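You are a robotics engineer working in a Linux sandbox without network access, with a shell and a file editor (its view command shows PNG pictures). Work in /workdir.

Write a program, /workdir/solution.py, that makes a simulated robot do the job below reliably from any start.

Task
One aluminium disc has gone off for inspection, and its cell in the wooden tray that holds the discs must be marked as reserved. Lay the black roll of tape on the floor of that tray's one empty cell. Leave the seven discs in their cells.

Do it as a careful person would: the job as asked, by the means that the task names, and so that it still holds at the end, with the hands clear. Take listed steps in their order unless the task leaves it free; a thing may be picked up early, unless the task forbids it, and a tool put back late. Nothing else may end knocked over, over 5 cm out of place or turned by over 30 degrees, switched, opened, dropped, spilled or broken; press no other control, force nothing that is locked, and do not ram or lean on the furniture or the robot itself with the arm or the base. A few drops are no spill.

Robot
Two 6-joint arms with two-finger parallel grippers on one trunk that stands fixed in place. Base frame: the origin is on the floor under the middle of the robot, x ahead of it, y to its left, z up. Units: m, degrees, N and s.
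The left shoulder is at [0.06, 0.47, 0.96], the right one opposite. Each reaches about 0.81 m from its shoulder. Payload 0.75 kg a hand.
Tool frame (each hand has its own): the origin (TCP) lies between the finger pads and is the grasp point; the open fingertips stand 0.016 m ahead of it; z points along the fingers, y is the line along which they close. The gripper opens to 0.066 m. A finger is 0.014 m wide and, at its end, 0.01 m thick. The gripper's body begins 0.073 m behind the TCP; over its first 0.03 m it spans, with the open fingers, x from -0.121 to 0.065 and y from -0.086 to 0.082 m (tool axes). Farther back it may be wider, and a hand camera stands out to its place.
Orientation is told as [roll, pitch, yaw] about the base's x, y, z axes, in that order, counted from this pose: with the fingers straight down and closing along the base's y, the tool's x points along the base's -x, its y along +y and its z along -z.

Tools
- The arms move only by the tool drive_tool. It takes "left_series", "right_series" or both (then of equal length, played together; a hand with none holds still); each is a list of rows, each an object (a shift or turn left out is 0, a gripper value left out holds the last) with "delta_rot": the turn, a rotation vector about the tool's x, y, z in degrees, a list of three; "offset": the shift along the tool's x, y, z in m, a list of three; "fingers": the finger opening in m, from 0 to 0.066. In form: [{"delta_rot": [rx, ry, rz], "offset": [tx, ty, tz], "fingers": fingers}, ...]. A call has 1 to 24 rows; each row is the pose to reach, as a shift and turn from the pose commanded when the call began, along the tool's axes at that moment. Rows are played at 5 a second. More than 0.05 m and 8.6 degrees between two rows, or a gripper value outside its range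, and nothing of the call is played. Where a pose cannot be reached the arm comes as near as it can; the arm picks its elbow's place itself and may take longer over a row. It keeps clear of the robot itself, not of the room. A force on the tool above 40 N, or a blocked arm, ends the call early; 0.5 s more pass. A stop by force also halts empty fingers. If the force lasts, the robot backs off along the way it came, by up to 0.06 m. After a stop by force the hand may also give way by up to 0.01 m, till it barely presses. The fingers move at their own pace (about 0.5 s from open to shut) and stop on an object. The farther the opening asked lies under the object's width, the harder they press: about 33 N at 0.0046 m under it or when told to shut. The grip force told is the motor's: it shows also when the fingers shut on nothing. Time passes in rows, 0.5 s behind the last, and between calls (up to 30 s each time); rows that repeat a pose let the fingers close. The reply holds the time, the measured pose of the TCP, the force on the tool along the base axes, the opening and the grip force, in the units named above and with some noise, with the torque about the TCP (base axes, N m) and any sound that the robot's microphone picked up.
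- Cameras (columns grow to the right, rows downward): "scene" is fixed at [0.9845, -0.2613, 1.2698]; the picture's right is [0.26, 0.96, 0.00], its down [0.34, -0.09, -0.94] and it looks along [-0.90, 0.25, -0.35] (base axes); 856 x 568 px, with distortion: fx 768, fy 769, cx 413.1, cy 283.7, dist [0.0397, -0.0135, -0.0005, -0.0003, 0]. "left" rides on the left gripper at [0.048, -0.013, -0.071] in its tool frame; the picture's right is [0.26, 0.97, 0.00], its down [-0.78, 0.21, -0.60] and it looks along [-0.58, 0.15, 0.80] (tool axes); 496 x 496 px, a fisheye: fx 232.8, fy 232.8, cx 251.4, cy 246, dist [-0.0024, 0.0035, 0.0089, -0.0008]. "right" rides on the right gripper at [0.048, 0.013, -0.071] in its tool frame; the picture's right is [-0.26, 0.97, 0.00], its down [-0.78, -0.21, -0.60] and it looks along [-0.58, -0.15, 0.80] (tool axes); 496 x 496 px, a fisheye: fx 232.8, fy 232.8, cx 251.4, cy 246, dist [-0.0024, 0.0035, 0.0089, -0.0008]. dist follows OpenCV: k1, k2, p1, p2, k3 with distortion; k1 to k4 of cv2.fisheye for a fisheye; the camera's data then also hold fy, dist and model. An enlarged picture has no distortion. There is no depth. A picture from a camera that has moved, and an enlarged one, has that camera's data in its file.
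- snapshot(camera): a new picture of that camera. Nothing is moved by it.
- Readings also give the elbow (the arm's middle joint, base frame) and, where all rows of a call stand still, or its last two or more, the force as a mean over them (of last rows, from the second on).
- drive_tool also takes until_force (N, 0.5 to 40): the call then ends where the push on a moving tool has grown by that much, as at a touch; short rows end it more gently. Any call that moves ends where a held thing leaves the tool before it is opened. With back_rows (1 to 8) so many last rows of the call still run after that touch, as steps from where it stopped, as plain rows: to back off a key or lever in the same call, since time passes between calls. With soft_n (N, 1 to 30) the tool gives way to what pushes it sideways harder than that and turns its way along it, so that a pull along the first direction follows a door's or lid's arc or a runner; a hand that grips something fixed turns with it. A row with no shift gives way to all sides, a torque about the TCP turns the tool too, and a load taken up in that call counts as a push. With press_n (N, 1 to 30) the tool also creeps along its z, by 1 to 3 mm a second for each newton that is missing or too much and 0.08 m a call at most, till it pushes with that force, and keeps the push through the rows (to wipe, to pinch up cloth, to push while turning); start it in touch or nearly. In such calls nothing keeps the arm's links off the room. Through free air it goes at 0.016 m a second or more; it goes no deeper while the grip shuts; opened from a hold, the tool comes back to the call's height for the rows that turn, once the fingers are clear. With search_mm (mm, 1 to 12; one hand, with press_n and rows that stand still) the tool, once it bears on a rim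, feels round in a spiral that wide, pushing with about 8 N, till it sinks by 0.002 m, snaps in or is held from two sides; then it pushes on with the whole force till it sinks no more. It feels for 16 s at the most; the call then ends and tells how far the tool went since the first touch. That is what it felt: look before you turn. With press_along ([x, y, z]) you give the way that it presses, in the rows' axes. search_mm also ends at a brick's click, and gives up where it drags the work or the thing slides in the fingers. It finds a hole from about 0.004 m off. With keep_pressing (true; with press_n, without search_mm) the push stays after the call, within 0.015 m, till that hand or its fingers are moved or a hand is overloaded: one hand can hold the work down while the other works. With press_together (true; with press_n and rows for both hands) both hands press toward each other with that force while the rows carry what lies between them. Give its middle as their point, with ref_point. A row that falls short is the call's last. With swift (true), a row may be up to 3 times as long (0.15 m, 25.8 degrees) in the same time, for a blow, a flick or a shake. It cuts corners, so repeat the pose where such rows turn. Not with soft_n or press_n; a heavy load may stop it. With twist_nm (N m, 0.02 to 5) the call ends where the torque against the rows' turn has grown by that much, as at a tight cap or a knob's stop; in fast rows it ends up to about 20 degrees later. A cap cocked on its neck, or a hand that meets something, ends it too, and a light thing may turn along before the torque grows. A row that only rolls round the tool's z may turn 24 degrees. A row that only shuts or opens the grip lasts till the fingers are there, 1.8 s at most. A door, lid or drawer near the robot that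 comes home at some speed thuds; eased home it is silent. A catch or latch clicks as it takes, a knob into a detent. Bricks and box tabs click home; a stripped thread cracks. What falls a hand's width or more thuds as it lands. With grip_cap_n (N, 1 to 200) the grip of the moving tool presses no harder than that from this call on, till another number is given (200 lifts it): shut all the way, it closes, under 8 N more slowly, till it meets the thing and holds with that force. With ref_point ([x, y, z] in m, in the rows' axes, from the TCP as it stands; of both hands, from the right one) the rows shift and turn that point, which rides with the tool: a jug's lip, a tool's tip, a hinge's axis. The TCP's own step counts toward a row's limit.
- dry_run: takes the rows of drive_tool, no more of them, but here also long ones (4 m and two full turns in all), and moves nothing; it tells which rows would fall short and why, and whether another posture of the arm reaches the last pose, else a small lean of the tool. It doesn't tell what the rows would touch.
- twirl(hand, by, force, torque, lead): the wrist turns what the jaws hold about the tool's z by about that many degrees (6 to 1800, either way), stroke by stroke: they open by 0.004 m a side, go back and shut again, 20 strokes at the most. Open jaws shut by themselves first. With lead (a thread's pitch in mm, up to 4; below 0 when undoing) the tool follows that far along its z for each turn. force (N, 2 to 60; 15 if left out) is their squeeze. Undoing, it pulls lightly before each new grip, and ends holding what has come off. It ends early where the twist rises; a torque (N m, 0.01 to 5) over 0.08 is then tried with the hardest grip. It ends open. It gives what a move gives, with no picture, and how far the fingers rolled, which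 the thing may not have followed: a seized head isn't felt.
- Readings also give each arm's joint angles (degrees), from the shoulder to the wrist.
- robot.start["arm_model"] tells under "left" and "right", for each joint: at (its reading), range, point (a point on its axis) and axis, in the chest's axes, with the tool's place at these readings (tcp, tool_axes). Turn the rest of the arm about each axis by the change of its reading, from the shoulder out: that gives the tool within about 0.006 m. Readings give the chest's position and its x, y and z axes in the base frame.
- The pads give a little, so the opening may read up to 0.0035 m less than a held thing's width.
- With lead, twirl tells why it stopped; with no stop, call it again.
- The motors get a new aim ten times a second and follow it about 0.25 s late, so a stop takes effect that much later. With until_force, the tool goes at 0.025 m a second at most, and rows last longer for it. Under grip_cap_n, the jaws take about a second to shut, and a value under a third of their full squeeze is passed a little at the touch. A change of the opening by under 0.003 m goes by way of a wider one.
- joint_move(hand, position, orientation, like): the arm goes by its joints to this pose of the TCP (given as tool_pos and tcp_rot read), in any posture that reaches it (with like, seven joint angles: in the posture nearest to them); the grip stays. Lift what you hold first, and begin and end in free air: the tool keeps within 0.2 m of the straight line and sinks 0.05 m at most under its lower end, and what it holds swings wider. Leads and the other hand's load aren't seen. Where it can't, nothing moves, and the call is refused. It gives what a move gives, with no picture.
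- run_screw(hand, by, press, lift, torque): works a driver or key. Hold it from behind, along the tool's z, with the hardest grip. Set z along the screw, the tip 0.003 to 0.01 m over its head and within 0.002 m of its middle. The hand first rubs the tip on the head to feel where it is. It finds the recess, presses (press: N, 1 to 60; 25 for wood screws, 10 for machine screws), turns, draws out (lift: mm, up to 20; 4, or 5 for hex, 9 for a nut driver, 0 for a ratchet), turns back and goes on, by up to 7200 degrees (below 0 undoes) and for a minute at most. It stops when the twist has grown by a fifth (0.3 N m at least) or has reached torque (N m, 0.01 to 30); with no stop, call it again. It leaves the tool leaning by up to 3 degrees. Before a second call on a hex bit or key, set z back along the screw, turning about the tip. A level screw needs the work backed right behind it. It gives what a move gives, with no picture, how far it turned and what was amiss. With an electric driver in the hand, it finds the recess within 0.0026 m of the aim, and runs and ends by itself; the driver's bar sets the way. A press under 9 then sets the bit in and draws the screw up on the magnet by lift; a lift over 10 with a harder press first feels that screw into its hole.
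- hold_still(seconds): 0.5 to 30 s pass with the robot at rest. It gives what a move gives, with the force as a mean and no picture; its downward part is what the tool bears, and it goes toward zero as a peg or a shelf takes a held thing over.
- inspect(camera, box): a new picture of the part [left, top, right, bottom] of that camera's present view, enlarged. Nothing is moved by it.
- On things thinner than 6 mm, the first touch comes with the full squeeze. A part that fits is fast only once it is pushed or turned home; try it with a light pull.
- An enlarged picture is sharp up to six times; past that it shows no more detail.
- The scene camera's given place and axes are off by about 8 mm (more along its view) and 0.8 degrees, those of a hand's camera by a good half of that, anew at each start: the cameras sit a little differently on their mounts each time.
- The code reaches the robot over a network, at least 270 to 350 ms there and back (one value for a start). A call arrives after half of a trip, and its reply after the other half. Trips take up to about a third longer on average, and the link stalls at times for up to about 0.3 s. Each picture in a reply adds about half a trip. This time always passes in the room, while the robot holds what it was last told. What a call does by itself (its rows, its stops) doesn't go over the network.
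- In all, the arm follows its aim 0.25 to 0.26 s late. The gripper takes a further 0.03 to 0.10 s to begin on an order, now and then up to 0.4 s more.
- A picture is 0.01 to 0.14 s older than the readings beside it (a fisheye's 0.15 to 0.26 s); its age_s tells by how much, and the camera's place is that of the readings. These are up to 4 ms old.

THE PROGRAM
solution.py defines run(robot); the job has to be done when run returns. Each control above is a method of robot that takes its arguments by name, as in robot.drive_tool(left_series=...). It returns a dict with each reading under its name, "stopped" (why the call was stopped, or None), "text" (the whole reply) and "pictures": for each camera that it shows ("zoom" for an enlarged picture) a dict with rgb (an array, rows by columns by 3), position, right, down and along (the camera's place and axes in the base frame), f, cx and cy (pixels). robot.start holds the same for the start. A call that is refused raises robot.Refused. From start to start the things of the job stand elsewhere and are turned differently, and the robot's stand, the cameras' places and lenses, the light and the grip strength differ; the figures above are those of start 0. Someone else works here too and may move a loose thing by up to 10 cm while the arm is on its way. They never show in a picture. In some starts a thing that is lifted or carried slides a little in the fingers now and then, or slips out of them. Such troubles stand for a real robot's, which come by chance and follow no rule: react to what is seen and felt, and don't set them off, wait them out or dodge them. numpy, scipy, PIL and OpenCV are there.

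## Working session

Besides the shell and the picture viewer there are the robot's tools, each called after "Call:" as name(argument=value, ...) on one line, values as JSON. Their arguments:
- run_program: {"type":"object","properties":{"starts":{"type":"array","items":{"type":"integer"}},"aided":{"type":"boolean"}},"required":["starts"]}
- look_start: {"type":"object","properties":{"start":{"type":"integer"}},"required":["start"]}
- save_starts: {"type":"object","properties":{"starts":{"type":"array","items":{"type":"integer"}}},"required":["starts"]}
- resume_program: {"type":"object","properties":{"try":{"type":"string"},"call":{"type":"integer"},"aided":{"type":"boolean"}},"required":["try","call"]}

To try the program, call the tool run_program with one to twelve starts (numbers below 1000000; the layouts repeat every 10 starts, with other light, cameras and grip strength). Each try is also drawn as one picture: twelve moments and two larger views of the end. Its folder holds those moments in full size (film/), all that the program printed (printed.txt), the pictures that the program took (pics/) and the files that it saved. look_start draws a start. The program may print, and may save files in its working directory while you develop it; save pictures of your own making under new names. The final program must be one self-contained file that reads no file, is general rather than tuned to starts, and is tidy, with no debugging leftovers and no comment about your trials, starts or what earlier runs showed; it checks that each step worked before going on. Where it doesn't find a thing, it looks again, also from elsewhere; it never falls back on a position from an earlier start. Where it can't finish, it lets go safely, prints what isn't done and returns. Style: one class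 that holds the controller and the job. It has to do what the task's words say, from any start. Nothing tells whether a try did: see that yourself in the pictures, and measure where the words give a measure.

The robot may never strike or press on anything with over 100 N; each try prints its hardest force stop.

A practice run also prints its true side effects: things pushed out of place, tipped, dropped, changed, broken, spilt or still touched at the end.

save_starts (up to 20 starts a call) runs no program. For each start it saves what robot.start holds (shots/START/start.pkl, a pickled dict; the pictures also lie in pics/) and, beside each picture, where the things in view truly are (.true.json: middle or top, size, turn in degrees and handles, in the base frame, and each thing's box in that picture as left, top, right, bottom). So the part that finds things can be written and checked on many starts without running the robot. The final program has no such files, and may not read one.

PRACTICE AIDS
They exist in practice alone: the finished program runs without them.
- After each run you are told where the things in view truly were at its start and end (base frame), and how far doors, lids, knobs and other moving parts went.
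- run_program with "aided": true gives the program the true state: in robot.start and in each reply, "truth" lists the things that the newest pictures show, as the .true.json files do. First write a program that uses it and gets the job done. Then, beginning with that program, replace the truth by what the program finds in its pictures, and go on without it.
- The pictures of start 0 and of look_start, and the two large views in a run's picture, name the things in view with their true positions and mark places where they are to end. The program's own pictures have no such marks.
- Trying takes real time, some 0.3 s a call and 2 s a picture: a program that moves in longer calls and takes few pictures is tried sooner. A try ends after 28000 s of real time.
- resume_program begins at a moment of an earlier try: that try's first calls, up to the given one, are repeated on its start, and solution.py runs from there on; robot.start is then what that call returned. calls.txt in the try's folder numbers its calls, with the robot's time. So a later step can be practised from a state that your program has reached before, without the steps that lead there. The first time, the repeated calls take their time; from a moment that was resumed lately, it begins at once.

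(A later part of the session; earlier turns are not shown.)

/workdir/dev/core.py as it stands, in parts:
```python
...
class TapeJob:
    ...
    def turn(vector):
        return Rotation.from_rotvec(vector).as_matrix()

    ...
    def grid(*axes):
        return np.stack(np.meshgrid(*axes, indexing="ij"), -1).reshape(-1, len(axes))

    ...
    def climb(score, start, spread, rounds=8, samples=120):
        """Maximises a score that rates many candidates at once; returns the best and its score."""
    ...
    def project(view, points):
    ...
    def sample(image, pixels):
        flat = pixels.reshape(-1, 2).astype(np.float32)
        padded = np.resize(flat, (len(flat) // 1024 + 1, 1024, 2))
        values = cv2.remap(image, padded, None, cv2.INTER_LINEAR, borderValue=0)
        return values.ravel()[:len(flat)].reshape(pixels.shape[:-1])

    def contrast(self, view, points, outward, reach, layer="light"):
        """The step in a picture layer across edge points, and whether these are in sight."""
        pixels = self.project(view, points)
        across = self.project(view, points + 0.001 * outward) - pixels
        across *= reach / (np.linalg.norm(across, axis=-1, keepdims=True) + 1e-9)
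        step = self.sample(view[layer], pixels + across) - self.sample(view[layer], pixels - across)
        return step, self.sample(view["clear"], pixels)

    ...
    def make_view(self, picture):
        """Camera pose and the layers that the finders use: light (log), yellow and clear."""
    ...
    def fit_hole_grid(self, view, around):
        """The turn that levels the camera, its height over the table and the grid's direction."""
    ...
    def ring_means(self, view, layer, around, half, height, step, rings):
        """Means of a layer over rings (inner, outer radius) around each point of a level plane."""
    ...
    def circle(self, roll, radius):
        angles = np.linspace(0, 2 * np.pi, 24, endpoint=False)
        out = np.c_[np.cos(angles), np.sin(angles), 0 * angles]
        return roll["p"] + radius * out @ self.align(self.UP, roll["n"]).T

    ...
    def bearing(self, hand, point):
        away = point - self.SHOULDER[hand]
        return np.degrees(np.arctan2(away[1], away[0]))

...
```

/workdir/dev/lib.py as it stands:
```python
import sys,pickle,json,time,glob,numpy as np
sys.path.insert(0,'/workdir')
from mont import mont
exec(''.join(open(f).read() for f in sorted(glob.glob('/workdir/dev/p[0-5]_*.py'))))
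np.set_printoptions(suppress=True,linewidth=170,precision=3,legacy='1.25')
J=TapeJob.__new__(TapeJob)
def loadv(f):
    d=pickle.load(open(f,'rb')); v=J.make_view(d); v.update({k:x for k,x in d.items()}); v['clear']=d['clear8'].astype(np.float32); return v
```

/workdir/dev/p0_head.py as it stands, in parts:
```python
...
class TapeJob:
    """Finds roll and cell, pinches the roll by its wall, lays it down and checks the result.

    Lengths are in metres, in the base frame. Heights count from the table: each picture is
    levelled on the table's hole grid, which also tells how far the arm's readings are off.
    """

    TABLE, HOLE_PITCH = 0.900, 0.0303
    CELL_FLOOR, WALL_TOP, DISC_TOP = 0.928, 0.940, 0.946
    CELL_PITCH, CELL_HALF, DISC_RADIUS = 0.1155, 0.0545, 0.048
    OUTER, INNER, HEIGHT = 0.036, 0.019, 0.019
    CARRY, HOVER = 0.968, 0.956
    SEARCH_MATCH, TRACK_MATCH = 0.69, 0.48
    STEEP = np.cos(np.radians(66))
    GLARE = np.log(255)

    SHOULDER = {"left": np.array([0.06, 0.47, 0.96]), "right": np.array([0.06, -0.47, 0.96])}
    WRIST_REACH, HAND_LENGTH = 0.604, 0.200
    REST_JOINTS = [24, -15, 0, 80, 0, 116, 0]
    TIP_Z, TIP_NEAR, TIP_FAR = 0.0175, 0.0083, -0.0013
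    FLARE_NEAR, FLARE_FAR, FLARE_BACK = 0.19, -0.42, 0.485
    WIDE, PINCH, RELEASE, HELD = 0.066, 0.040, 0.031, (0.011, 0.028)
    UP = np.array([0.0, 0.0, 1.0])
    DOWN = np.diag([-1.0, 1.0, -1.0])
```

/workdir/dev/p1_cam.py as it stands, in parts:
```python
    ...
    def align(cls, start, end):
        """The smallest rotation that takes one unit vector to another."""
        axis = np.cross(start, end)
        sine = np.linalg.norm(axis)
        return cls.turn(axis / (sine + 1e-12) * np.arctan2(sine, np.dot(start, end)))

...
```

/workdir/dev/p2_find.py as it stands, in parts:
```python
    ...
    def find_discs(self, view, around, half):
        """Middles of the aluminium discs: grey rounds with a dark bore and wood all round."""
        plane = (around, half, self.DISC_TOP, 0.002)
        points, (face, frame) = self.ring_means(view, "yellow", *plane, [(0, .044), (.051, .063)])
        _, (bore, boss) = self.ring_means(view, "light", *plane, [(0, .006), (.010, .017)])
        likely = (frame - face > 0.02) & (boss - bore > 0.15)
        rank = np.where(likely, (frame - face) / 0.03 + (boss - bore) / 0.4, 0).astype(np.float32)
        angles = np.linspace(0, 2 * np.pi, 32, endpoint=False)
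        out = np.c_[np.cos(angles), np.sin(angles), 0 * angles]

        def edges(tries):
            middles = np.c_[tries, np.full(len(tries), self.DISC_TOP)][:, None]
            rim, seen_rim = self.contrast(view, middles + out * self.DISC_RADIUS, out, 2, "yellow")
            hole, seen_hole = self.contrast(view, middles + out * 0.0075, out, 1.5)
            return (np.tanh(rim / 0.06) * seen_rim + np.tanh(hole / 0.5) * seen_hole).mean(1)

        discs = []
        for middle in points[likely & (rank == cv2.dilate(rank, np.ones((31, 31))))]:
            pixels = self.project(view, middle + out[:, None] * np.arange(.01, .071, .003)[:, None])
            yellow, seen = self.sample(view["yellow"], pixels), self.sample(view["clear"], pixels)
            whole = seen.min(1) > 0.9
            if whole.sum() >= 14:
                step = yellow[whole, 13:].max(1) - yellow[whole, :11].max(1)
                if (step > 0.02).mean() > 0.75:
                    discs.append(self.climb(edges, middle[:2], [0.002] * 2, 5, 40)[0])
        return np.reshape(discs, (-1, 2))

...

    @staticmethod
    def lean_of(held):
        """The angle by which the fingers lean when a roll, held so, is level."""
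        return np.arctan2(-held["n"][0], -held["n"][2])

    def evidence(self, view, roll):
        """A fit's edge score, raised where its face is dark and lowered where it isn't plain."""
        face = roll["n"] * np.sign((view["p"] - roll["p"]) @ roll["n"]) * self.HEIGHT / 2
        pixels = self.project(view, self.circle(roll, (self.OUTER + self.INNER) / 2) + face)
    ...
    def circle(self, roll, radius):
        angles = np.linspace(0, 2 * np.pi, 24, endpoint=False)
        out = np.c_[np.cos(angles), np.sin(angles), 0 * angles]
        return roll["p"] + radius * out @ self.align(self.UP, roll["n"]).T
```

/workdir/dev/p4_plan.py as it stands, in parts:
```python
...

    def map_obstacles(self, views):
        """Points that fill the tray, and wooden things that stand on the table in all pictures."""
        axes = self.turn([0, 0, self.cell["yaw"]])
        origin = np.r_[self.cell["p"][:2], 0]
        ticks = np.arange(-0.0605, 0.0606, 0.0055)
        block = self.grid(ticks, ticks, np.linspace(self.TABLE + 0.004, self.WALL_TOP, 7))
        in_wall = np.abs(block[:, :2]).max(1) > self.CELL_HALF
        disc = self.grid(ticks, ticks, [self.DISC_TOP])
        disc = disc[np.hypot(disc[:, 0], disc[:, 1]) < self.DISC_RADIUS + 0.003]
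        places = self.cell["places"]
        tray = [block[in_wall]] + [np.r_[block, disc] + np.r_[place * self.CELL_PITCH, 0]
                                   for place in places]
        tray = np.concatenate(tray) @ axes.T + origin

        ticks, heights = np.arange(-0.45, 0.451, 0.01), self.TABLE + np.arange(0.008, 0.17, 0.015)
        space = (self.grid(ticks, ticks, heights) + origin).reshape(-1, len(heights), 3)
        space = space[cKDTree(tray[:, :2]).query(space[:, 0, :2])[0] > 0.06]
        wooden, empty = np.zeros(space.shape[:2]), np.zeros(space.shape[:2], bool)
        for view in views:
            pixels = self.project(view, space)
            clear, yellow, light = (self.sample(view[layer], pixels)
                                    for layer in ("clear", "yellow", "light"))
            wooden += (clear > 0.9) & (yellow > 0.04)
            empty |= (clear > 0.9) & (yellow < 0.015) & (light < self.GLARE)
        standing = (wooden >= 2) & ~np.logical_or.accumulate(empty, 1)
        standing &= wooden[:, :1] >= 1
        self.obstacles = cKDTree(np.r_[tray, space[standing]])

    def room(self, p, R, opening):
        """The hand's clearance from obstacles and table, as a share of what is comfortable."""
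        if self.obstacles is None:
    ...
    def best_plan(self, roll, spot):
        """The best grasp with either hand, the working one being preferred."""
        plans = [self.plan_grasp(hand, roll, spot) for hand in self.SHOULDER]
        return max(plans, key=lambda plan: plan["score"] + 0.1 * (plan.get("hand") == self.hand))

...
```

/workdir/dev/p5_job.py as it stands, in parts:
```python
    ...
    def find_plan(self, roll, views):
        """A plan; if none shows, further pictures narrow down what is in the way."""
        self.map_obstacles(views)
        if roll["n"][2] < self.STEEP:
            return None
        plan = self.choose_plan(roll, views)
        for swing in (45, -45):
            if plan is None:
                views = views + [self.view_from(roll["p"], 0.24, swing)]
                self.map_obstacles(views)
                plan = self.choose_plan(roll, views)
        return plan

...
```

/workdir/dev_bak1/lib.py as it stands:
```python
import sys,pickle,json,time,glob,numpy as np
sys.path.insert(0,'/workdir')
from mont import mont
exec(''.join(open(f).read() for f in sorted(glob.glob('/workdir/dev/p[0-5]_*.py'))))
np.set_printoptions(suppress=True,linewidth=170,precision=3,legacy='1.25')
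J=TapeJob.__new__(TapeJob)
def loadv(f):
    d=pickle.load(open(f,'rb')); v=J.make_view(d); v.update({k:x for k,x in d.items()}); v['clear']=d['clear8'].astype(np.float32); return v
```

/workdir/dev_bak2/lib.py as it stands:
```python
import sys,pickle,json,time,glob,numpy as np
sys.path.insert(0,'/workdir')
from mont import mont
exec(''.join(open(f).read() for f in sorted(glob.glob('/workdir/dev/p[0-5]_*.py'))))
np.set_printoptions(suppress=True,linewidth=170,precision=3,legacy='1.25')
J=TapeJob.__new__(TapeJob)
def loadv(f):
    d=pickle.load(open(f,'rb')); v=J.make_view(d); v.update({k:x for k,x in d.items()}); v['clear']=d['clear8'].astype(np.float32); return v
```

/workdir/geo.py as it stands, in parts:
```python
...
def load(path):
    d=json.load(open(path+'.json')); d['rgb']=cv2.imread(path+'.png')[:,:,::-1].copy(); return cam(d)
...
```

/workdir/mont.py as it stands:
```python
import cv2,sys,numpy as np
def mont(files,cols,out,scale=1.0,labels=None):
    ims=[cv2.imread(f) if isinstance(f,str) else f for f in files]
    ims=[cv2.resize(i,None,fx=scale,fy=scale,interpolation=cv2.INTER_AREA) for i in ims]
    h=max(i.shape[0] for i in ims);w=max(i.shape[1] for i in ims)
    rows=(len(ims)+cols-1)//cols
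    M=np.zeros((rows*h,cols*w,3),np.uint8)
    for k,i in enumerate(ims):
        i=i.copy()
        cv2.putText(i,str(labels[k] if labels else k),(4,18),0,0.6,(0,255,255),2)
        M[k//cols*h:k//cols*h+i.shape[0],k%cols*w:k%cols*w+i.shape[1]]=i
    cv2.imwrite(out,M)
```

View /workdir/m1.png

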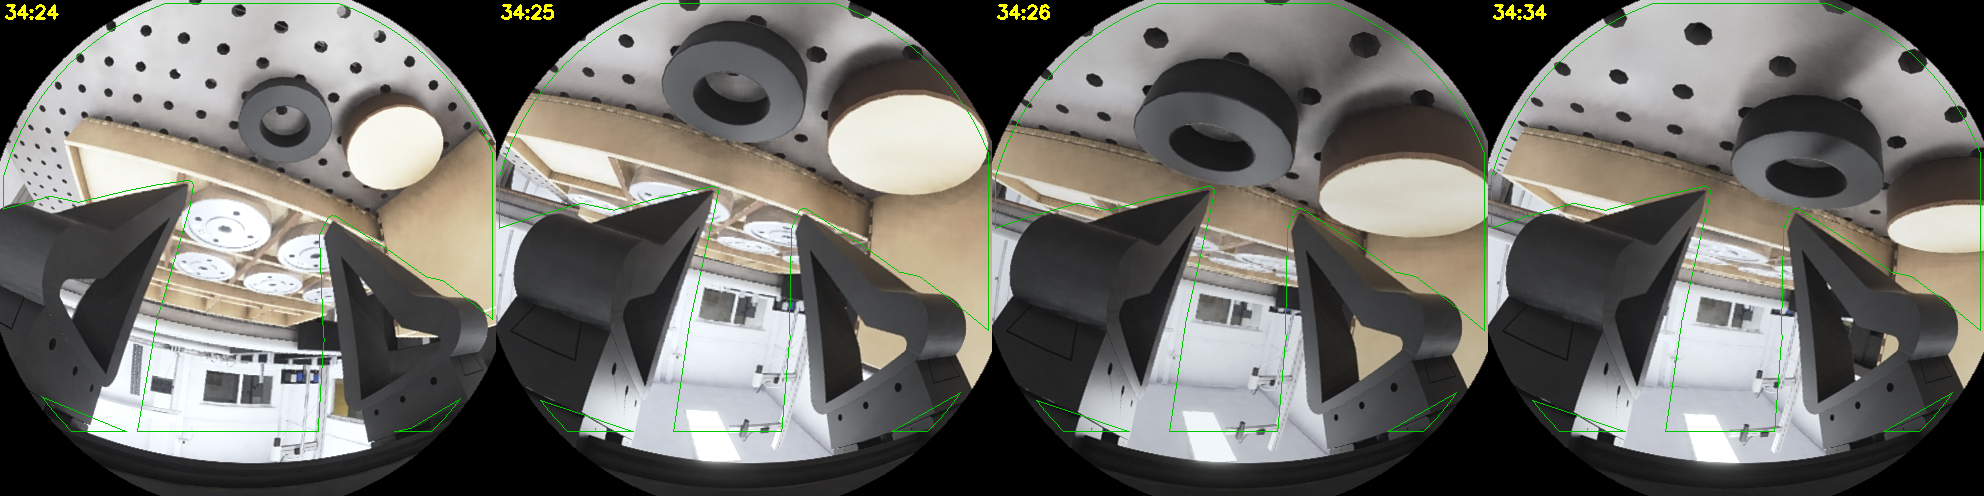

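```bash
cd /workdir; cat > /tmp/o.py <<'EOF'
import sys; sys.path.insert(0,'/workdir/dev')
from lib import *
for f in sorted(glob.glob('/workdir/runs/01[089]_*/plan*.pkl')+glob.glob('/workdir/runs/021_*/plan*.pkl')):
    d=pickle.load(open(f,'rb')); o=d['obs']; k=int(f[-6:-4])
    v=pickle.load(open(f[:-10]+f'v{k-1:02d}.pkl','rb'))
    t=v['truth'].get('plywood disc')
    c=np.array(t['centre']) if t else None
    if c is None: continue
    dist=np.linalg.norm(c[:2]-d['roll']['p'][:2])
    if dist>.2: continue
    r=np.linalg.norm(o[:,:2]-c[:2],axis=1)
    print(f[14:],'roll-disc',dist.round(3),'pts',[(int(((r<.045)&(np.abs(o[:,2]-z)<.002)).sum())) for z in (.908,.923,.938,.953)])
EOF
python3 /tmp/o.py; cat dev/t_obs.py
```

```text
010_start20/plan05.pkl roll-disc 0.141 pts [0, 0, 0, 15]
010_start24/plan02.pkl roll-disc 0.169 pts [0, 0, 0, 35]
010_start24/plan06.pkl roll-disc 0.107 pts [0, 0, 0, 40]
010_start24/plan08.pkl roll-disc 0.103 pts [0, 0, 0, 32]
010_start24/plan13.pkl roll-disc 0.104 pts [0, 0, 0, 30]
010_start27/plan06.pkl roll-disc 0.162 pts [0, 0, 0, 18]
018_start43/plan05.pkl roll-disc 0.165 pts [33, 31, 29, 11]
018_start43/plan10.pkl roll-disc 0.105 pts [27, 26, 27, 10]
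018_start44/plan02.pkl roll-disc 0.17 pts [31, 33, 46, 34]
018_start44/plan07.pkl roll-disc 0.102 pts [34, 35, 44, 29]
018_start44/plan09.pkl roll-disc 0.099 pts [45, 45, 35, 16]
018_start45/plan04.pkl roll-disc 0.153 pts [58, 59, 51, 43]
019_start12/plan16.pkl roll-disc 0.191 pts [15, 2, 14, 27]
019_start19/plan13.pkl roll-disc 0.178 pts [43, 44, 37, 19]
021_start19/plan14.pkl roll-disc 0.131 pts [0, 0, 0, 0]
021_start19/plan19.pkl roll-disc 0.136 pts [0, 0, 0, 0]
021_start25/plan12.pkl roll-disc 0.154 pts [9, 2, 1, 7]
021_start25/plan16.pkl roll-disc 0.099 pts [0, 0, 0, 0]
021_start34/plan12.pkl roll-disc 0.17 pts [19, 3, 9, 7]
021_start34/plan14.pkl roll-disc 0.166 pts [0, 0, 0, 0]
021_start34/plan20.pkl roll-disc 0.098 pts [0, 0, 0, 0]
021_start34/plan25.pkl roll-disc 0.094 pts [0, 0, 0, 0]
021_start34/plan29.pkl roll-disc 0.095 pts [0, 0, 0, 0]
021_start34/plan33.pkl roll-disc 0.097 pts [0, 0, 0, 0]
from lib import *
import re
ims=[];L=[]
for f in sys.argv[1:]:
    d=pickle.load(open(f,'rb')); n=int(f[-6:-4]); run=f[:f.rindex('/')]; st=int(run.split('start')[1])
    scene=J.make_view(pickle.load(open(f'shots/{st}/start.pkl','rb'))['pictures']['scene'])
    h=J.fit_hole_grid(scene,d['cell']['p']); scene.update(R=h['tilt']@scene['R'],p=np.r_[scene['p'][:2],J.TABLE+h['height']])
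    J.cell=d['cell']; J.map_obstacles([scene]*('012' not in f)+[loadv(f'{run}/v{k:02d}.pkl') for k in (n-2,n-1)])
    o=J.obstacles.data; im=np.full((400,400,3),255,np.uint8); c=d['cell']['p']
    px=lambda p:(int(200-(p[1]-c[1])*440),int(200-(p[0]-c[0])*440))
    for p in o[np.argsort(o[:,2])]:
        h=np.clip((p[2]-.9)/.16,0,1); cv2.circle(im,px(p),2,(int(255*(1-h)),120,int(255*h)),-1)
    cv2.circle(im,px(d['roll']['p']),16,(0,0,0),2)
    for t in loadv(f'{run}/v{n-1:02d}.pkl')['truth'].values():
        if 'plywood' in t['name']: cv2.drawMarker(im,px(t['centre']),(0,160,0),0,14,2)
    ims.append(im);L.append(f[5:-4])
mont(ims,4,'m1.png',1,L)
```

```bash
cd /workdir; cat > /tmp/o.py <<'EOF'
import sys; sys.path.insert(0,'/workdir/dev')
from lib import *
for f in sorted(glob.glob('/workdir/runs/01[089]_*/plan*.pkl')+glob.glob('/workdir/runs/021_*/plan*.pkl')):
    d=pickle.load(open(f,'rb')); k=int(f[-6:-4])
    v=loadv(f[:-10]+f'v{k-1:02d}.pkl')
    t=v['truth'].get('plywood disc')
    if not t or 'holes' not in v: continue
    c=np.array(t['centre'])
    if np.linalg.norm(c[:2]-d['roll']['p'][:2])>.17: continue
    rgb=cv2.GaussianBlur(v['rgb'].astype(np.float32),(0,0),.6); red=(rgb[...,0]-rgb[...,2])/(rgb[...,0]+rgb[...,2]+20)
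    lit=(v['clear']>0)&(v['light']>=np.median(v['light'][v['clear']>0])); v['red']=red-np.percentile(red[lit],25)
    top=np.r_[J.circle(dict(p=c+[0,0,.012],n=J.UP),.03),J.circle(dict(p=c+[0,0,.012],n=J.UP),.015)]
    side=J.circle(dict(p=c,n=J.UP),.045); side=side[((v['p']-side)*(side-c)).sum(1)>.002]
    table=v['holes']+[.0145,.004,0]
    out=[]
    for P in (top,side,table):
        px=J.project(v,P); ok=J.sample(v['clear'],px)>.9
        out.append([np.percentile(J.sample(v[l],px)[ok],[15,50,85]).round(3) if ok.sum()>1 else None for l in ('yellow','red')]+[ok.sum() and round(float(np.exp(np.median(J.sample(v['light'],px)[ok]))))])
    print(f[14:-4],*[' '.join(map(str,o))+' |' for o in out])
EOF
python3 /tmp/o.py
```

```text
010_start20/plan05 [0.059 0.065 0.078] [0.082 0.09  0.109] 210 | [0.058 0.064 0.07 ] [0.133 0.137 0.151] 55 | [0.021 0.027 0.055] [0.043 0.051 0.117] 143 |
010_start24/plan02 [0.07  0.077 0.091] [0.101 0.11  0.127] 219 | [0.045 0.061 0.078] [0.102 0.142 0.176] 59 | [0.019 0.022 0.065] [0.049 0.058 0.107] 144 |
010_start24/plan06 [0.073 0.081 0.095] [0.099 0.11  0.13 ] 211 | [0.039 0.057 0.076] [0.094 0.128 0.168] 57 | [0.021 0.026 0.039] [0.043 0.059 0.089] 133 |
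010_start24/plan08 [0.05  0.057 0.063] [0.069 0.078 0.087] 236 | [0.043 0.044 0.053] [0.113 0.115 0.127] 59 | [0.013 0.02  0.092] [0.039 0.049 0.163] 163 |
010_start24/plan13 [0.046 0.053 0.06 ] [0.053 0.062 0.071] 208 | [0.043 0.049 0.053] [0.11  0.117 0.119] 54 | [0.009 0.017 0.086] [0.022 0.035 0.149] 143 |
010_start27/plan06 [0.058 0.065 0.078] [0.082 0.092 0.11 ] 197 | [0.04  0.057 0.061] [0.098 0.125 0.131] 54 | [0.012 0.016 0.033] [0.028 0.033 0.065] 139 |
018_start43/plan05 [0.037 0.041 0.052] [0.05  0.059 0.074] 192 | [0.042 0.057 0.069] [0.115 0.148 0.159] 56 | [0.01  0.016 0.09 ] [0.032 0.041 0.157] 144 |
018_start43/plan10 [0.035 0.039 0.046] [0.044 0.05  0.061] 203 | [0.049 0.06  0.071] [0.128 0.142 0.162] 54 | [0.01  0.017 0.049] [0.021 0.04  0.094] 155 |
018_start44/plan02 [0.032 0.039 0.053] [0.042 0.05  0.073] 245 | [0.062 0.079 0.095] [0.156 0.181 0.203] 76 | [0.019 0.027 0.036] [0.04  0.056 0.072] 184 |
018_start44/plan07 [0.033 0.04  0.05 ] [0.044 0.053 0.065] 227 | [0.06  0.068 0.088] [0.147 0.158 0.2  ] 68 | [0.017 0.024 0.046] [0.031 0.046 0.092] 182 |
018_start44/plan09 [0.041 0.045 0.064] [0.052 0.06  0.088] 201 | [0.046 0.053 0.055] [0.134 0.14  0.146] 53 | [0.016 0.024 0.065] [0.034 0.05  0.123] 155 |
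018_start45/plan04 [0.051 0.056 0.065] [0.068 0.075 0.088] 230 | [0.049 0.054 0.062] [0.123 0.138 0.148] 61 | [0.014 0.022 0.034] [0.044 0.054 0.082] 159 |
021_start19/plan14 [0.06  0.073 0.094] [0.075 0.091 0.127] 194 | [0.041 0.052 0.058] [0.092 0.104 0.113] 50 | [0.006 0.01  0.013] [0.007 0.012 0.015] 136 |
021_start19/plan19 [0.062 0.072 0.099] [0.089 0.102 0.141] 200 | [0.047 0.054 0.063] [0.113 0.118 0.126] 55 | [0.007 0.01  0.013] [0.018 0.022 0.025] 134 |
021_start25/plan12 [0.016 0.017 0.022] [0.024 0.026 0.031] 241 | [0.028 0.09  0.103] [0.049 0.175 0.2  ] 111 | [0.006 0.01  0.043] [0.008 0.017 0.086] 218 |
021_start25/plan16 [0.016 0.017 0.018] [0.026 0.027 0.03 ] 219 | [0.055 0.091 0.104] [0.107 0.185 0.203] 82 | [0.008 0.015 0.053] [0.014 0.033 0.099] 175 |
021_start34/plan12 [0.038 0.042 0.05 ] [0.052 0.059 0.068] 211 | [0.052 0.061 0.079] [0.135 0.158 0.183] 63 | [0.012 0.017 0.041] [0.028 0.04  0.083] 158 |
021_start34/plan14 [0.027 0.03  0.036] [0.037 0.04  0.047] 234 | [0.018 0.045 0.072] [0.042 0.117 0.164] 73 | [0.004 0.01  0.023] [0.014 0.023 0.051] 196 |
021_start34/plan20 [0.028 0.032 0.035] [0.039 0.044 0.049] 228 | [0.026 0.04  0.046] [0.067 0.094 0.119] 63 | [0.009 0.015 0.083] [0.023 0.041 0.148] 160 |
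021_start34/plan25 [0.025 0.028 0.034] [0.028 0.031 0.04 ] 250 | [0.022 0.046 0.048] [0.06  0.108 0.112] 66 | [-0.     0.007  0.07 ] [0.004 0.018 0.122] 203 |
021_start34/plan29 [0.027 0.031 0.037] [0.037 0.042 0.053] 240 | [0.029 0.037 0.038] [0.084 0.104 0.109] 62 | [0.002 0.012 0.083] [0.015 0.031 0.152] 188 |
021_start34/plan33 [0.028 0.031 0.039] [0.037 0.041 0.056] 239 | [0.029 0.038 0.044] [0.081 0.105 0.11 ] 65 | [0.004 0.013 0.082] [0.016 0.032 0.143] 169 |
```

```bash
cd /workdir; cat > /tmp/o.py <<'EOF'
import sys; sys.path.insert(0,'/workdir/dev')
from lib import *
A=np.radians(np.arange(0,360,15)); D=np.c_[np.cos(A),np.sin(A)]
for f in sorted(glob.glob('/workdir/runs/01[089]_*/plan*.pkl')+glob.glob('/workdir/runs/021_*/plan*.pkl')):
    d=pickle.load(open(f,'rb')); k=int(f[-6:-4])
    vs=[pickle.load(open(f[:-10]+f'v{j:02d}.pkl','rb')) for j in (k-2,k-1)]
    H=np.concatenate([v['holes'] for v in vs if 'holes' in v])[:,:2]
    t=vs[1]['truth'].get('plywood disc'); c=np.array(t['centre'])[:2] if t else np.array([9,9])
    P=d['roll']['p'][:2]+.07*D
    dist=cKDTree(H).query(P)[0]; o=d['obs']; o=o[np.abs(o[:,2]-.94)<.0005]
    tray=cKDTree(o[:,:2]).query(P)[0]<.008; disc=np.linalg.norm(P-c,axis=1)<.05
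    print(f[14:-4].ljust(20),''.join('T' if a else 'D' if b else '.' for a,b in zip(tray,disc)),''.join('#' if x>.03 else '+' if x>.022 else '.' for x in dist))
EOF
python3 /tmp/o.py | awk 'NR%1==0' | head -70
```

```text
010_start20/plan02   ........................ ...............##+......
010_start20/plan05   ........................ ........................
010_start21/plan02   ........................ ......#######+.+........
010_start24/plan02   ....................TTT. ..............+.........
010_start24/plan06   ..DDD................... ..###................+..
010_start24/plan08   ..DDD................... ..+++...+#+..........+..
010_start24/plan13   ..DDD................... ..+++...+#+.............
010_start26/plan02   ...TT................... ..............+##..+....
010_start27/plan02   ........................ .......+++#..+####......
010_start27/plan06   ....................TTT. ....................#+..
010_start29/plan02   ........................ ........................
010_start29/plan07   T....................... ++.........++....+++...+
018_start40/plan02   ........................ ................++......
018_start40/plan06   ........................ ..............+###+.....
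018_start41/plan02   ........................ ......#######+.+#.......
018_start41/plan07   ........................ ........+#+..#######....
018_start42/plan02   ........................ .......+###+....++......
018_start43/plan02   ........................ ............+...........
018_start43/plan05   ....................TTT. ........................
018_start43/plan10   .DDD.................... ...#..#####+............
018_start44/plan02   ...................TTTTT ......................#+
018_start44/plan07   T..DDDD...........TTTTTT ....##+............++.++
018_start44/plan09   T..DDDD...........TTTTTT #..+##............+#####
018_start45/plan04   ........................ .........+..............
018_start46/plan02   ..TTT................... ............#####.......
018_start47/plan02   ........................ ........+++...+##.......
018_start48/plan08   ........................ .....+############+.....
018_start49/plan02   ........................ ........................
019_start12/plan02   ........................ .......+####....+.......
019_start12/plan16   T..................TTTTT ..................+..+..
019_start13/plan02   ........................ ............+...........
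019_start13/plan17   ...................TTTTT ...................+...+
019_start19/plan02   ........................ ..........+.............
019_start19/plan13   ........................ ........................
019_start26/plan02   ...T.................... ..............+##..+....
019_start26/plan12   TTT....T...............T +#####+.....+####.......
021_start19/plan08   ........................ .........++#+...........
021_start19/plan14   TTT...................TT ##+...................##
021_start19/plan19   TTT...................TT ##+...+..+#...........##
021_start25/plan12   ........................ ......................++
021_start25/plan16   ..DDDD.................. ...+......#.............
021_start34/plan12   ...................TTTTT ........................
021_start34/plan14   ...................TTTT. ...................+###+
021_start34/plan20   ...DDDD............TTTTT ...###+....+......+#..+#
021_start34/plan25   ...DDDD............TTTTT ...###+...........++....
021_start34/plan29   ...DDDD............TTTTT ...###+...........++..+#
021_start34/plan33   ...DDDD............TTTTT ...###+...........++....
```

```bash
cd /workdir; cat > /tmp/o.py <<'EOF'
import sys; sys.path.insert(0,'/workdir/dev')
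from lib import *
def puck(self, view, around):
    top=0.924; R=.045
    points,(face,frame)=self.ring_means(view,"light",around,0.16,top,0.003,[(0.03,0.042),(0.048,0.056)])
    rank=np.nan_to_num(face-frame).astype(np.float32)
    out=self.circle(dict(p=np.zeros(3),n=self.UP),1)
    def edges(tries):
        step,seen=self.contrast(view,np.c_[tries,np.full(len(tries),top)][:,None]+R*out,out,2)
        return (np.tanh(-step/0.2)*seen).sum(1)/np.maximum(seen.sum(1),16)
    peaks=points[(rank>0.08)&(rank==cv2.dilate(rank,np.ones((21,21))))]
    return [self.climb(edges,p[:2],[.003]*2,5,40) for p in peaks]
for f in sorted(glob.glob('/workdir/runs/01[089]_*/plan*.pkl')+glob.glob('/workdir/runs/021_*/plan*.pkl')):
    d=pickle.load(open(f,'rb')); k=int(f[-6:-4])
    v=loadv(f[:-10]+f'v{k-1:02d}.pkl')
    t=v['truth'].get('plywood disc'); c=np.array(t['centre'])[:2] if t else np.array([9,9])
    o=d['obs']; T=cKDTree(o[np.abs(o[:,2]-.94)<.0005][:,:2])
    r=[(p,s) for p,s in puck(J,v,d['roll']['p']) if T.query(p)[0]>.04 and np.linalg.norm(p-d['cell']['p'][:2])>.06]
    good=[(round(s,2),round(np.linalg.norm(p-c)*1000)) for p,s in r if np.linalg.norm(p-c)<.015]
    dist=np.linalg.norm(c-d['roll']['p'][:2])
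    bad=max([round(s,2) for p,s in r if np.linalg.norm(p-c)>=.015],default=None)
    if dist<.16 or (bad or 0)>.4: print(f[14:-4].ljust(20),round(dist,3),good,'false',bad)
EOF
OMP_NUM_THREADS=1 python3 /tmp/o.py
```

```text
010_start20/plan02   0.221 [] false 0.5
010_start20/plan05   0.141 [(1.0, 2)] false 0.48
010_start21/plan02   0.234 [] false 0.46
010_start24/plan02   0.169 [(1.0, 6)] false 0.48
010_start24/plan06   0.107 [(1.0, 6)] false 0.38
010_start24/plan08   0.103 [(1.0, 2)] false 0.33
010_start24/plan13   0.104 [(1.0, 2)] false 0.36
010_start27/plan02   0.221 [(0.93, 8)] false 0.45
010_start27/plan06   0.162 [(1.0, 6)] false 0.42
018_start40/plan02   0.222 [] false 0.43
018_start40/plan06   0.273 [] false 0.48
018_start41/plan02   0.233 [] false 0.46
018_start41/plan07   0.306 [] false 0.58
018_start42/plan02   0.202 [(1.0, 2)] false 0.55
018_start43/plan02   0.235 [] false 0.56
018_start43/plan05   0.165 [(1.0, 4)] false 0.46
018_start43/plan10   0.105 [(1.0, 3)] false 0.54
018_start44/plan02   0.17 [(0.99, 4)] false 0.42
018_start44/plan07   0.102 [(0.98, 5)] false 0.45
018_start44/plan09   0.099 [(1.0, 1)] false 0.44
018_start45/plan04   0.153 [(1.0, 5)] false 0.35
018_start47/plan02   0.222 [(0.93, 10)] false 0.48
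018_start48/plan08   0.361 [] false 0.41
019_start12/plan02   0.202 [(1.0, 1)] false 0.56
019_start12/plan16   0.191 [(1.0, 2)] false 0.59
019_start13/plan02   0.236 [] false 0.55
019_start13/plan17   0.231 [] false 0.48
019_start19/plan13   0.178 [] false 0.44
021_start19/plan14   0.131 [(0.69, 6)] false 0.48
021_start19/plan19   0.136 [(0.75, 4)] false 0.5
021_start25/plan12   0.154 [(0.99, 12)] false 0.41
021_start25/plan16   0.099 [(0.99, 7)] false 0.38
021_start34/plan12   0.17 [(1.0, 4)] false 0.42
021_start34/plan14   0.166 [(1.0, 10)] false 0.44
021_start34/plan20   0.098 [(0.99, 5)] false 0.37
021_start34/plan25   0.094 [(1.0, 6)] false 0.39
021_start34/plan29   0.095 [(0.99, 3)] false 0.32
021_start34/plan33   0.097 [(0.99, 4)] false 0.33
```

```bash
cd /workdir; python3 - <<'EOF'
f='dev/p4_plan.py'; s=open(f).read()
s=s.replace('''    def map_obstacles(self, views):
        """Points that fill the tray, and wooden things that stand on the table in all pictures."""
''','''    def find_plywood_discs(self, view, around):
        """Middles of the pale plywood rounds near a place; they differ little in colour."""
        points, (face, frame) = self.ring_means(
            view, "light", around, 0.16, self.PLYWOOD_TOP, 0.003, [(0.03, 0.042), (0.048, 0.056)])
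        rank = np.nan_to_num(face - frame).astype(np.float32)
        out = self.spokes(24)

        def edges(tries):
            rims = np.insert(tries, 2, self.PLYWOOD_TOP, 1)[:, None] + out * self.PLYWOOD_RADIUS
            step, seen = self.contrast(view, rims, out, 2)
            return (np.tanh(-step / 0.2) * seen).sum(1) / np.maximum(seen.sum(1), 16)

        peaks = points[(rank > 0.08) & (rank == cv2.dilate(rank, np.ones((21, 21))))]
        fits = [self.climb(edges, peak[:2], [0.003] * 2, 5, 40) for peak in peaks]
        return [middle for middle, score in fits if score > 0.68]

    def map_obstacles(self, views, around):
        """Points that fill the tray, and wooden things that stand on the table in all pictures."""
''')
s=s.replace('''        standing &= wooden[:, :1] >= 1
''','''        standing &= wooden[:, :1] >= 1
        for middle in self.find_plywood_discs(views[-1], around):
            inside = np.linalg.norm(space[..., :2] - middle, axis=2) < self.PLYWOOD_RADIUS + 0.003
            standing |= inside & (heights < self.PLYWOOD_TOP)
''')
open(f,'w').write(s)
f='dev/p5_job.py'; s=open(f).read()
s=s.replace('self.map_obstacles(views)','self.map_obstacles(views, roll["p"])')
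open(f,'w').write(s)
f='dev/p0_head.py'; s=open(f).read()
s=s.replace('''    OUTER, INNER''','''    PLYWOOD_TOP, PLYWOOD_RADIUS = 0.924, 0.045
    OUTER, INNER''')
open(f,'w').write(s)
f='dev/p1_cam.py'; s=open(f).read()
s=s.replace('''    @staticmethod
    def climb(''','''    @staticmethod
    def spokes(count):
        """Level unit vectors, evenly spread round the circle."""
        angles = np.linspace(0, 2 * np.pi, count, endpoint=False)
        return np.c_[np.cos(angles), np.sin(angles), np.zeros(count)]

    @staticmethod
    def climb(''')
open(f,'w').write(s)
f='dev/p2_find.py'; s=open(f).read()
s=s.replace('''        angles = np.linspace(0, 2 * np.pi, 32, endpoint=False)
        out = np.c_[np.cos(angles), np.sin(angles), 0 * angles]
''','''        out = self.spokes(32)
''')
s=s.replace('''        angles = np.linspace(0, 2 * np.pi, 24, endpoint=False)
        out = np.c_[np.cos(angles), np.sin(angles), 0 * angles]
        return roll["p"] + radius * out @ self.align(self.UP, roll["n"]).T''','''        return roll["p"] + radius * self.spokes(24) @ self.align(self.UP, roll["n"]).T''')
open(f,'w').write(s)
EOF
cat dev/t_map.py; cat > /tmp/o.py <<'EOF'
import sys; sys.path.insert(0,'/workdir/dev')
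from lib import *
from multiprocessing import Pool
def one(f):
    d=pickle.load(open(f,'rb')); k=int(f[-6:-4])
    vs=[loadv(f[:-10]+f'v{j:02d}.pkl') for j in (k-2,k-1)]
    t=vs[1]['truth'].get('plywood disc'); c=np.array(t['centre'])[:2] if t else np.array([9,9])
    if np.linalg.norm(c-d['roll']['p'][:2])>.12: return
    J.cell=d['cell']; J.hand=vs[1]['hand']; J.grasps_tried=[]; J.turn_error={h:np.eye(3) for h in J.SHOULDER}; J.lift_error={h:0 for h in J.SHOULDER}
    J.map_obstacles(vs,d['roll']['p']); p=J.best_plan(d['roll'],d['cell']['p']); q=d['plan']
    sh=lambda p:(p['hand'],round(p['score'],2),round(np.degrees(J.lean_of(p['held']))),np.sign(p['held']['p'][1]),round(p['heading']-J.bearing(p['hand'],d['roll']['p']))) if p and 'hand' in p else None
    return f[14:-4],sh(q),'->',sh(p)
with Pool(2) as P:
    for o in P.imap(one,sorted(glob.glob('/workdir/runs/01[089]_*/plan*.pkl')+glob.glob('/workdir/runs/021_*/plan*.pkl'))):
        if o: print(*o)
EOF
OMP_NUM_THREADS=1 python3 /tmp/o.py
```

```text
from lib import *
from multiprocessing import Pool
def setup(f):
    d=pickle.load(open(f,'rb')); n=int(f[-6:-4]); run=f[:f.rindex('/')]; st=int(run.split('start')[1])
    scene=J.make_view(pickle.load(open(f'shots/{st}/start.pkl','rb'))['pictures']['scene'])
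    h=J.fit_hole_grid(scene,d['cell']['p']); scene.update(R=h['tilt']@scene['R'],p=np.r_[scene['p'][:2],J.TABLE+h['height']])
    J.cell=d['cell']; V=[scene]+[loadv(f'{run}/v{k:02d}.pkl') for k in (n-2,n-1)]; J.map_obstacles(V)
    J.turn_error={h:np.eye(3) for h in J.SHOULDER}; J.lift_error={h:0 for h in J.SHOULDER}; J.grasps_tried=[]; J.hand=V[-1]['hand']
    return d,V
def one(f):
    d,V=setup(f); c=J.cell['p']; o=J.obstacles.data; im=np.full((500,500,3),255,np.uint8); r0=d['roll']['p']
    px=lambda p:(int(250-(p[1]-r0[1])*1100),int(250-(p[0]-r0[0])*1100))
    for p in o[np.argsort(o[:,2])]:
        h=np.clip((p[2]-.9)/.16,0,1); cv2.circle(im,px(p),3,(int(255*(1-h)),120,int(255*h)),-1)
    for v in V[1:]:
        for p in v.get('holes',[]): cv2.circle(im,px(p),2,(180,180,180),-1)
    for s in J.free_spots(V,d['roll']): cv2.circle(im,px(s),6,(0,200,0),1)
    low=cKDTree(o[o[:,2]<.92][:,:2])
    for q in J.grid(*[np.arange(-.12,.121,.04)]*2,[0]):
        p=r0+q
        if np.linalg.norm(q)>.135 or low.query(p[:2])[0]<.038 or np.abs((p-c)@J.turn([0,0,J.cell['yaw']]))[:2].max()<.09: continue
        pl=J.best_plan(dict(p=p,n=J.UP),c)
        t=f"{pl['hand'][0]}{int(pl['score']*10)}" if 'hand' in pl else 'X'
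        cv2.putText(im,t,(px(p)[0]-10,px(p)[1]+5),0,.55,(0,0,255) if pl['score']<.1 else (0,0,0),2)
    return im,f[5:-4]
if __name__=='__main__':
  with Pool(2) as P: R=P.map(one,sys.argv[1:],1)
  mont([r[0] for r in R],3,'m1.png',1,[r[1] for r in R])
010_start24/plan06 ('left', 0.57, 50, -1.0, 15) -> ('left', 0.48, 45, 1.0, 0)
010_start24/plan08 ('left', 0.56, 50, -1.0, 30) -> ('left', 0.49, 50, -1.0, 15)
010_start24/plan13 ('left', 0.57, 50, -1.0, 15) -> ('left', 0.5, 45, -1.0, 15)
018_start43/plan10 ('right', 0.61, 45, -1.0, 0) -> ('right', 0.53, 45, 1.0, -15)
018_start44/plan07 ('left', 0.46, 45, 1.0, 15) -> ('left', -0.14, 50, -1.0, 60)
018_start44/plan09 ('left', 0.49, 45, 1.0, 0) -> ('left', 0.49, 45, 1.0, 0)
021_start25/plan16 ('left', 0.53, 45, -1.0, 0) -> ('left', 0.46, 50, -1.0, 60)
021_start34/plan20 ('left', 0.54, 45, 1.0, 0) -> ('left', 0.54, 45, 1.0, 0)
021_start34/plan25 ('left', 0.54, 45, -1.0, 0) -> ('left', 0.54, 45, 1.0, 0)
021_start34/plan29 ('left', 0.54, 45, -1.0, 0) -> ('left', 0.53, 45, 1.0, 0)
021_start34/plan33 ('left', 0.49, 45, 1.0, 0) -> ('left', 0.54, 45, 1.0, 0)
```

```bash
cd /workdir; cat > dev/t_map2.py <<'EOF'
from lib import *
from multiprocessing import Pool
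def one(a):
    f,st=a
    d=pickle.load(open(f,'rb')); n=int(f[-6:-4]); run=f[:f.rindex('/')]
    scene=J.make_view(pickle.load(open(f'shots/{st}/start.pkl','rb'))['pictures']['scene'])
    h=J.fit_hole_grid(scene,d['cell']['p']); scene.update(R=h['tilt']@scene['R'],p=np.r_[scene['p'][:2],J.TABLE+h['height']])
    J.cell=d['cell']; V=[scene]+[loadv(f'{run}/v{k:02d}.pkl') for k in (n-2,n-1)]; J.map_obstacles(V,d['roll']['p'])
    J.turn_error={h:np.eye(3) for h in J.SHOULDER}; J.lift_error={h:0 for h in J.SHOULDER}; J.grasps_tried=[]; J.hand=V[-1]['hand']
    c=J.cell['p']; o=J.obstacles.data; im=np.full((560,560,3),255,np.uint8); r0=d['roll']['p']
    disc=np.array(V[-1]['truth']['plywood disc']['centre']); A=J.turn([0,0,J.cell['yaw']])
    px=lambda p:(int(280-(p[1]-r0[1])*1800),int(280-(p[0]-r0[0])*1800))
    for p in o[np.argsort(o[:,2])]:
        h=np.clip((p[2]-.9)/.16,0,1); cv2.circle(im,px(p),3,(int(255*(1-h)),120,int(255*h)),-1)
    cv2.circle(im,px(disc),81,(0,160,0),2)
    wall=cKDTree(o[np.abs(o[:,2]-.94)<.0005][:,:2])
    for q in J.grid(*[np.arange(-.1,.101,.02)]*2,[0]):
        p=r0+q@A.T
        dd=np.linalg.norm((p-disc)[:2])
        if not .082<dd<.125 or wall.query(p[:2])[0]<.037 or np.linalg.norm(q)>.11: continue
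        pl=J.best_plan(dict(p=p,n=J.UP),c)
        t=f"{pl['hand'][0]}{int(pl['score']*10)}" if 'hand' in pl else 'X'
        cv2.putText(im,t,(px(p)[0]-10,px(p)[1]+5),0,.5,(0,0,255) if pl['score']<.1 else (0,0,0),2)
    return im,f[5:-4]
with Pool(2) as P: R=P.map(one,[('runs/018_start44/plan09.pkl',24),('runs/021_start25/plan16.pkl',25),('runs/018_start45/plan04.pkl',15),('runs/018_start43/plan10.pkl',13)],1)
mont([r[0] for r in R],4,'m1.png',.85,[r[1] for r in R])
EOF
time OMP_NUM_THREADS=1 python3 dev/t_map2.py
```

```text
real	2m36.209s
user	4m33.924s
sys	0m0.439s
```

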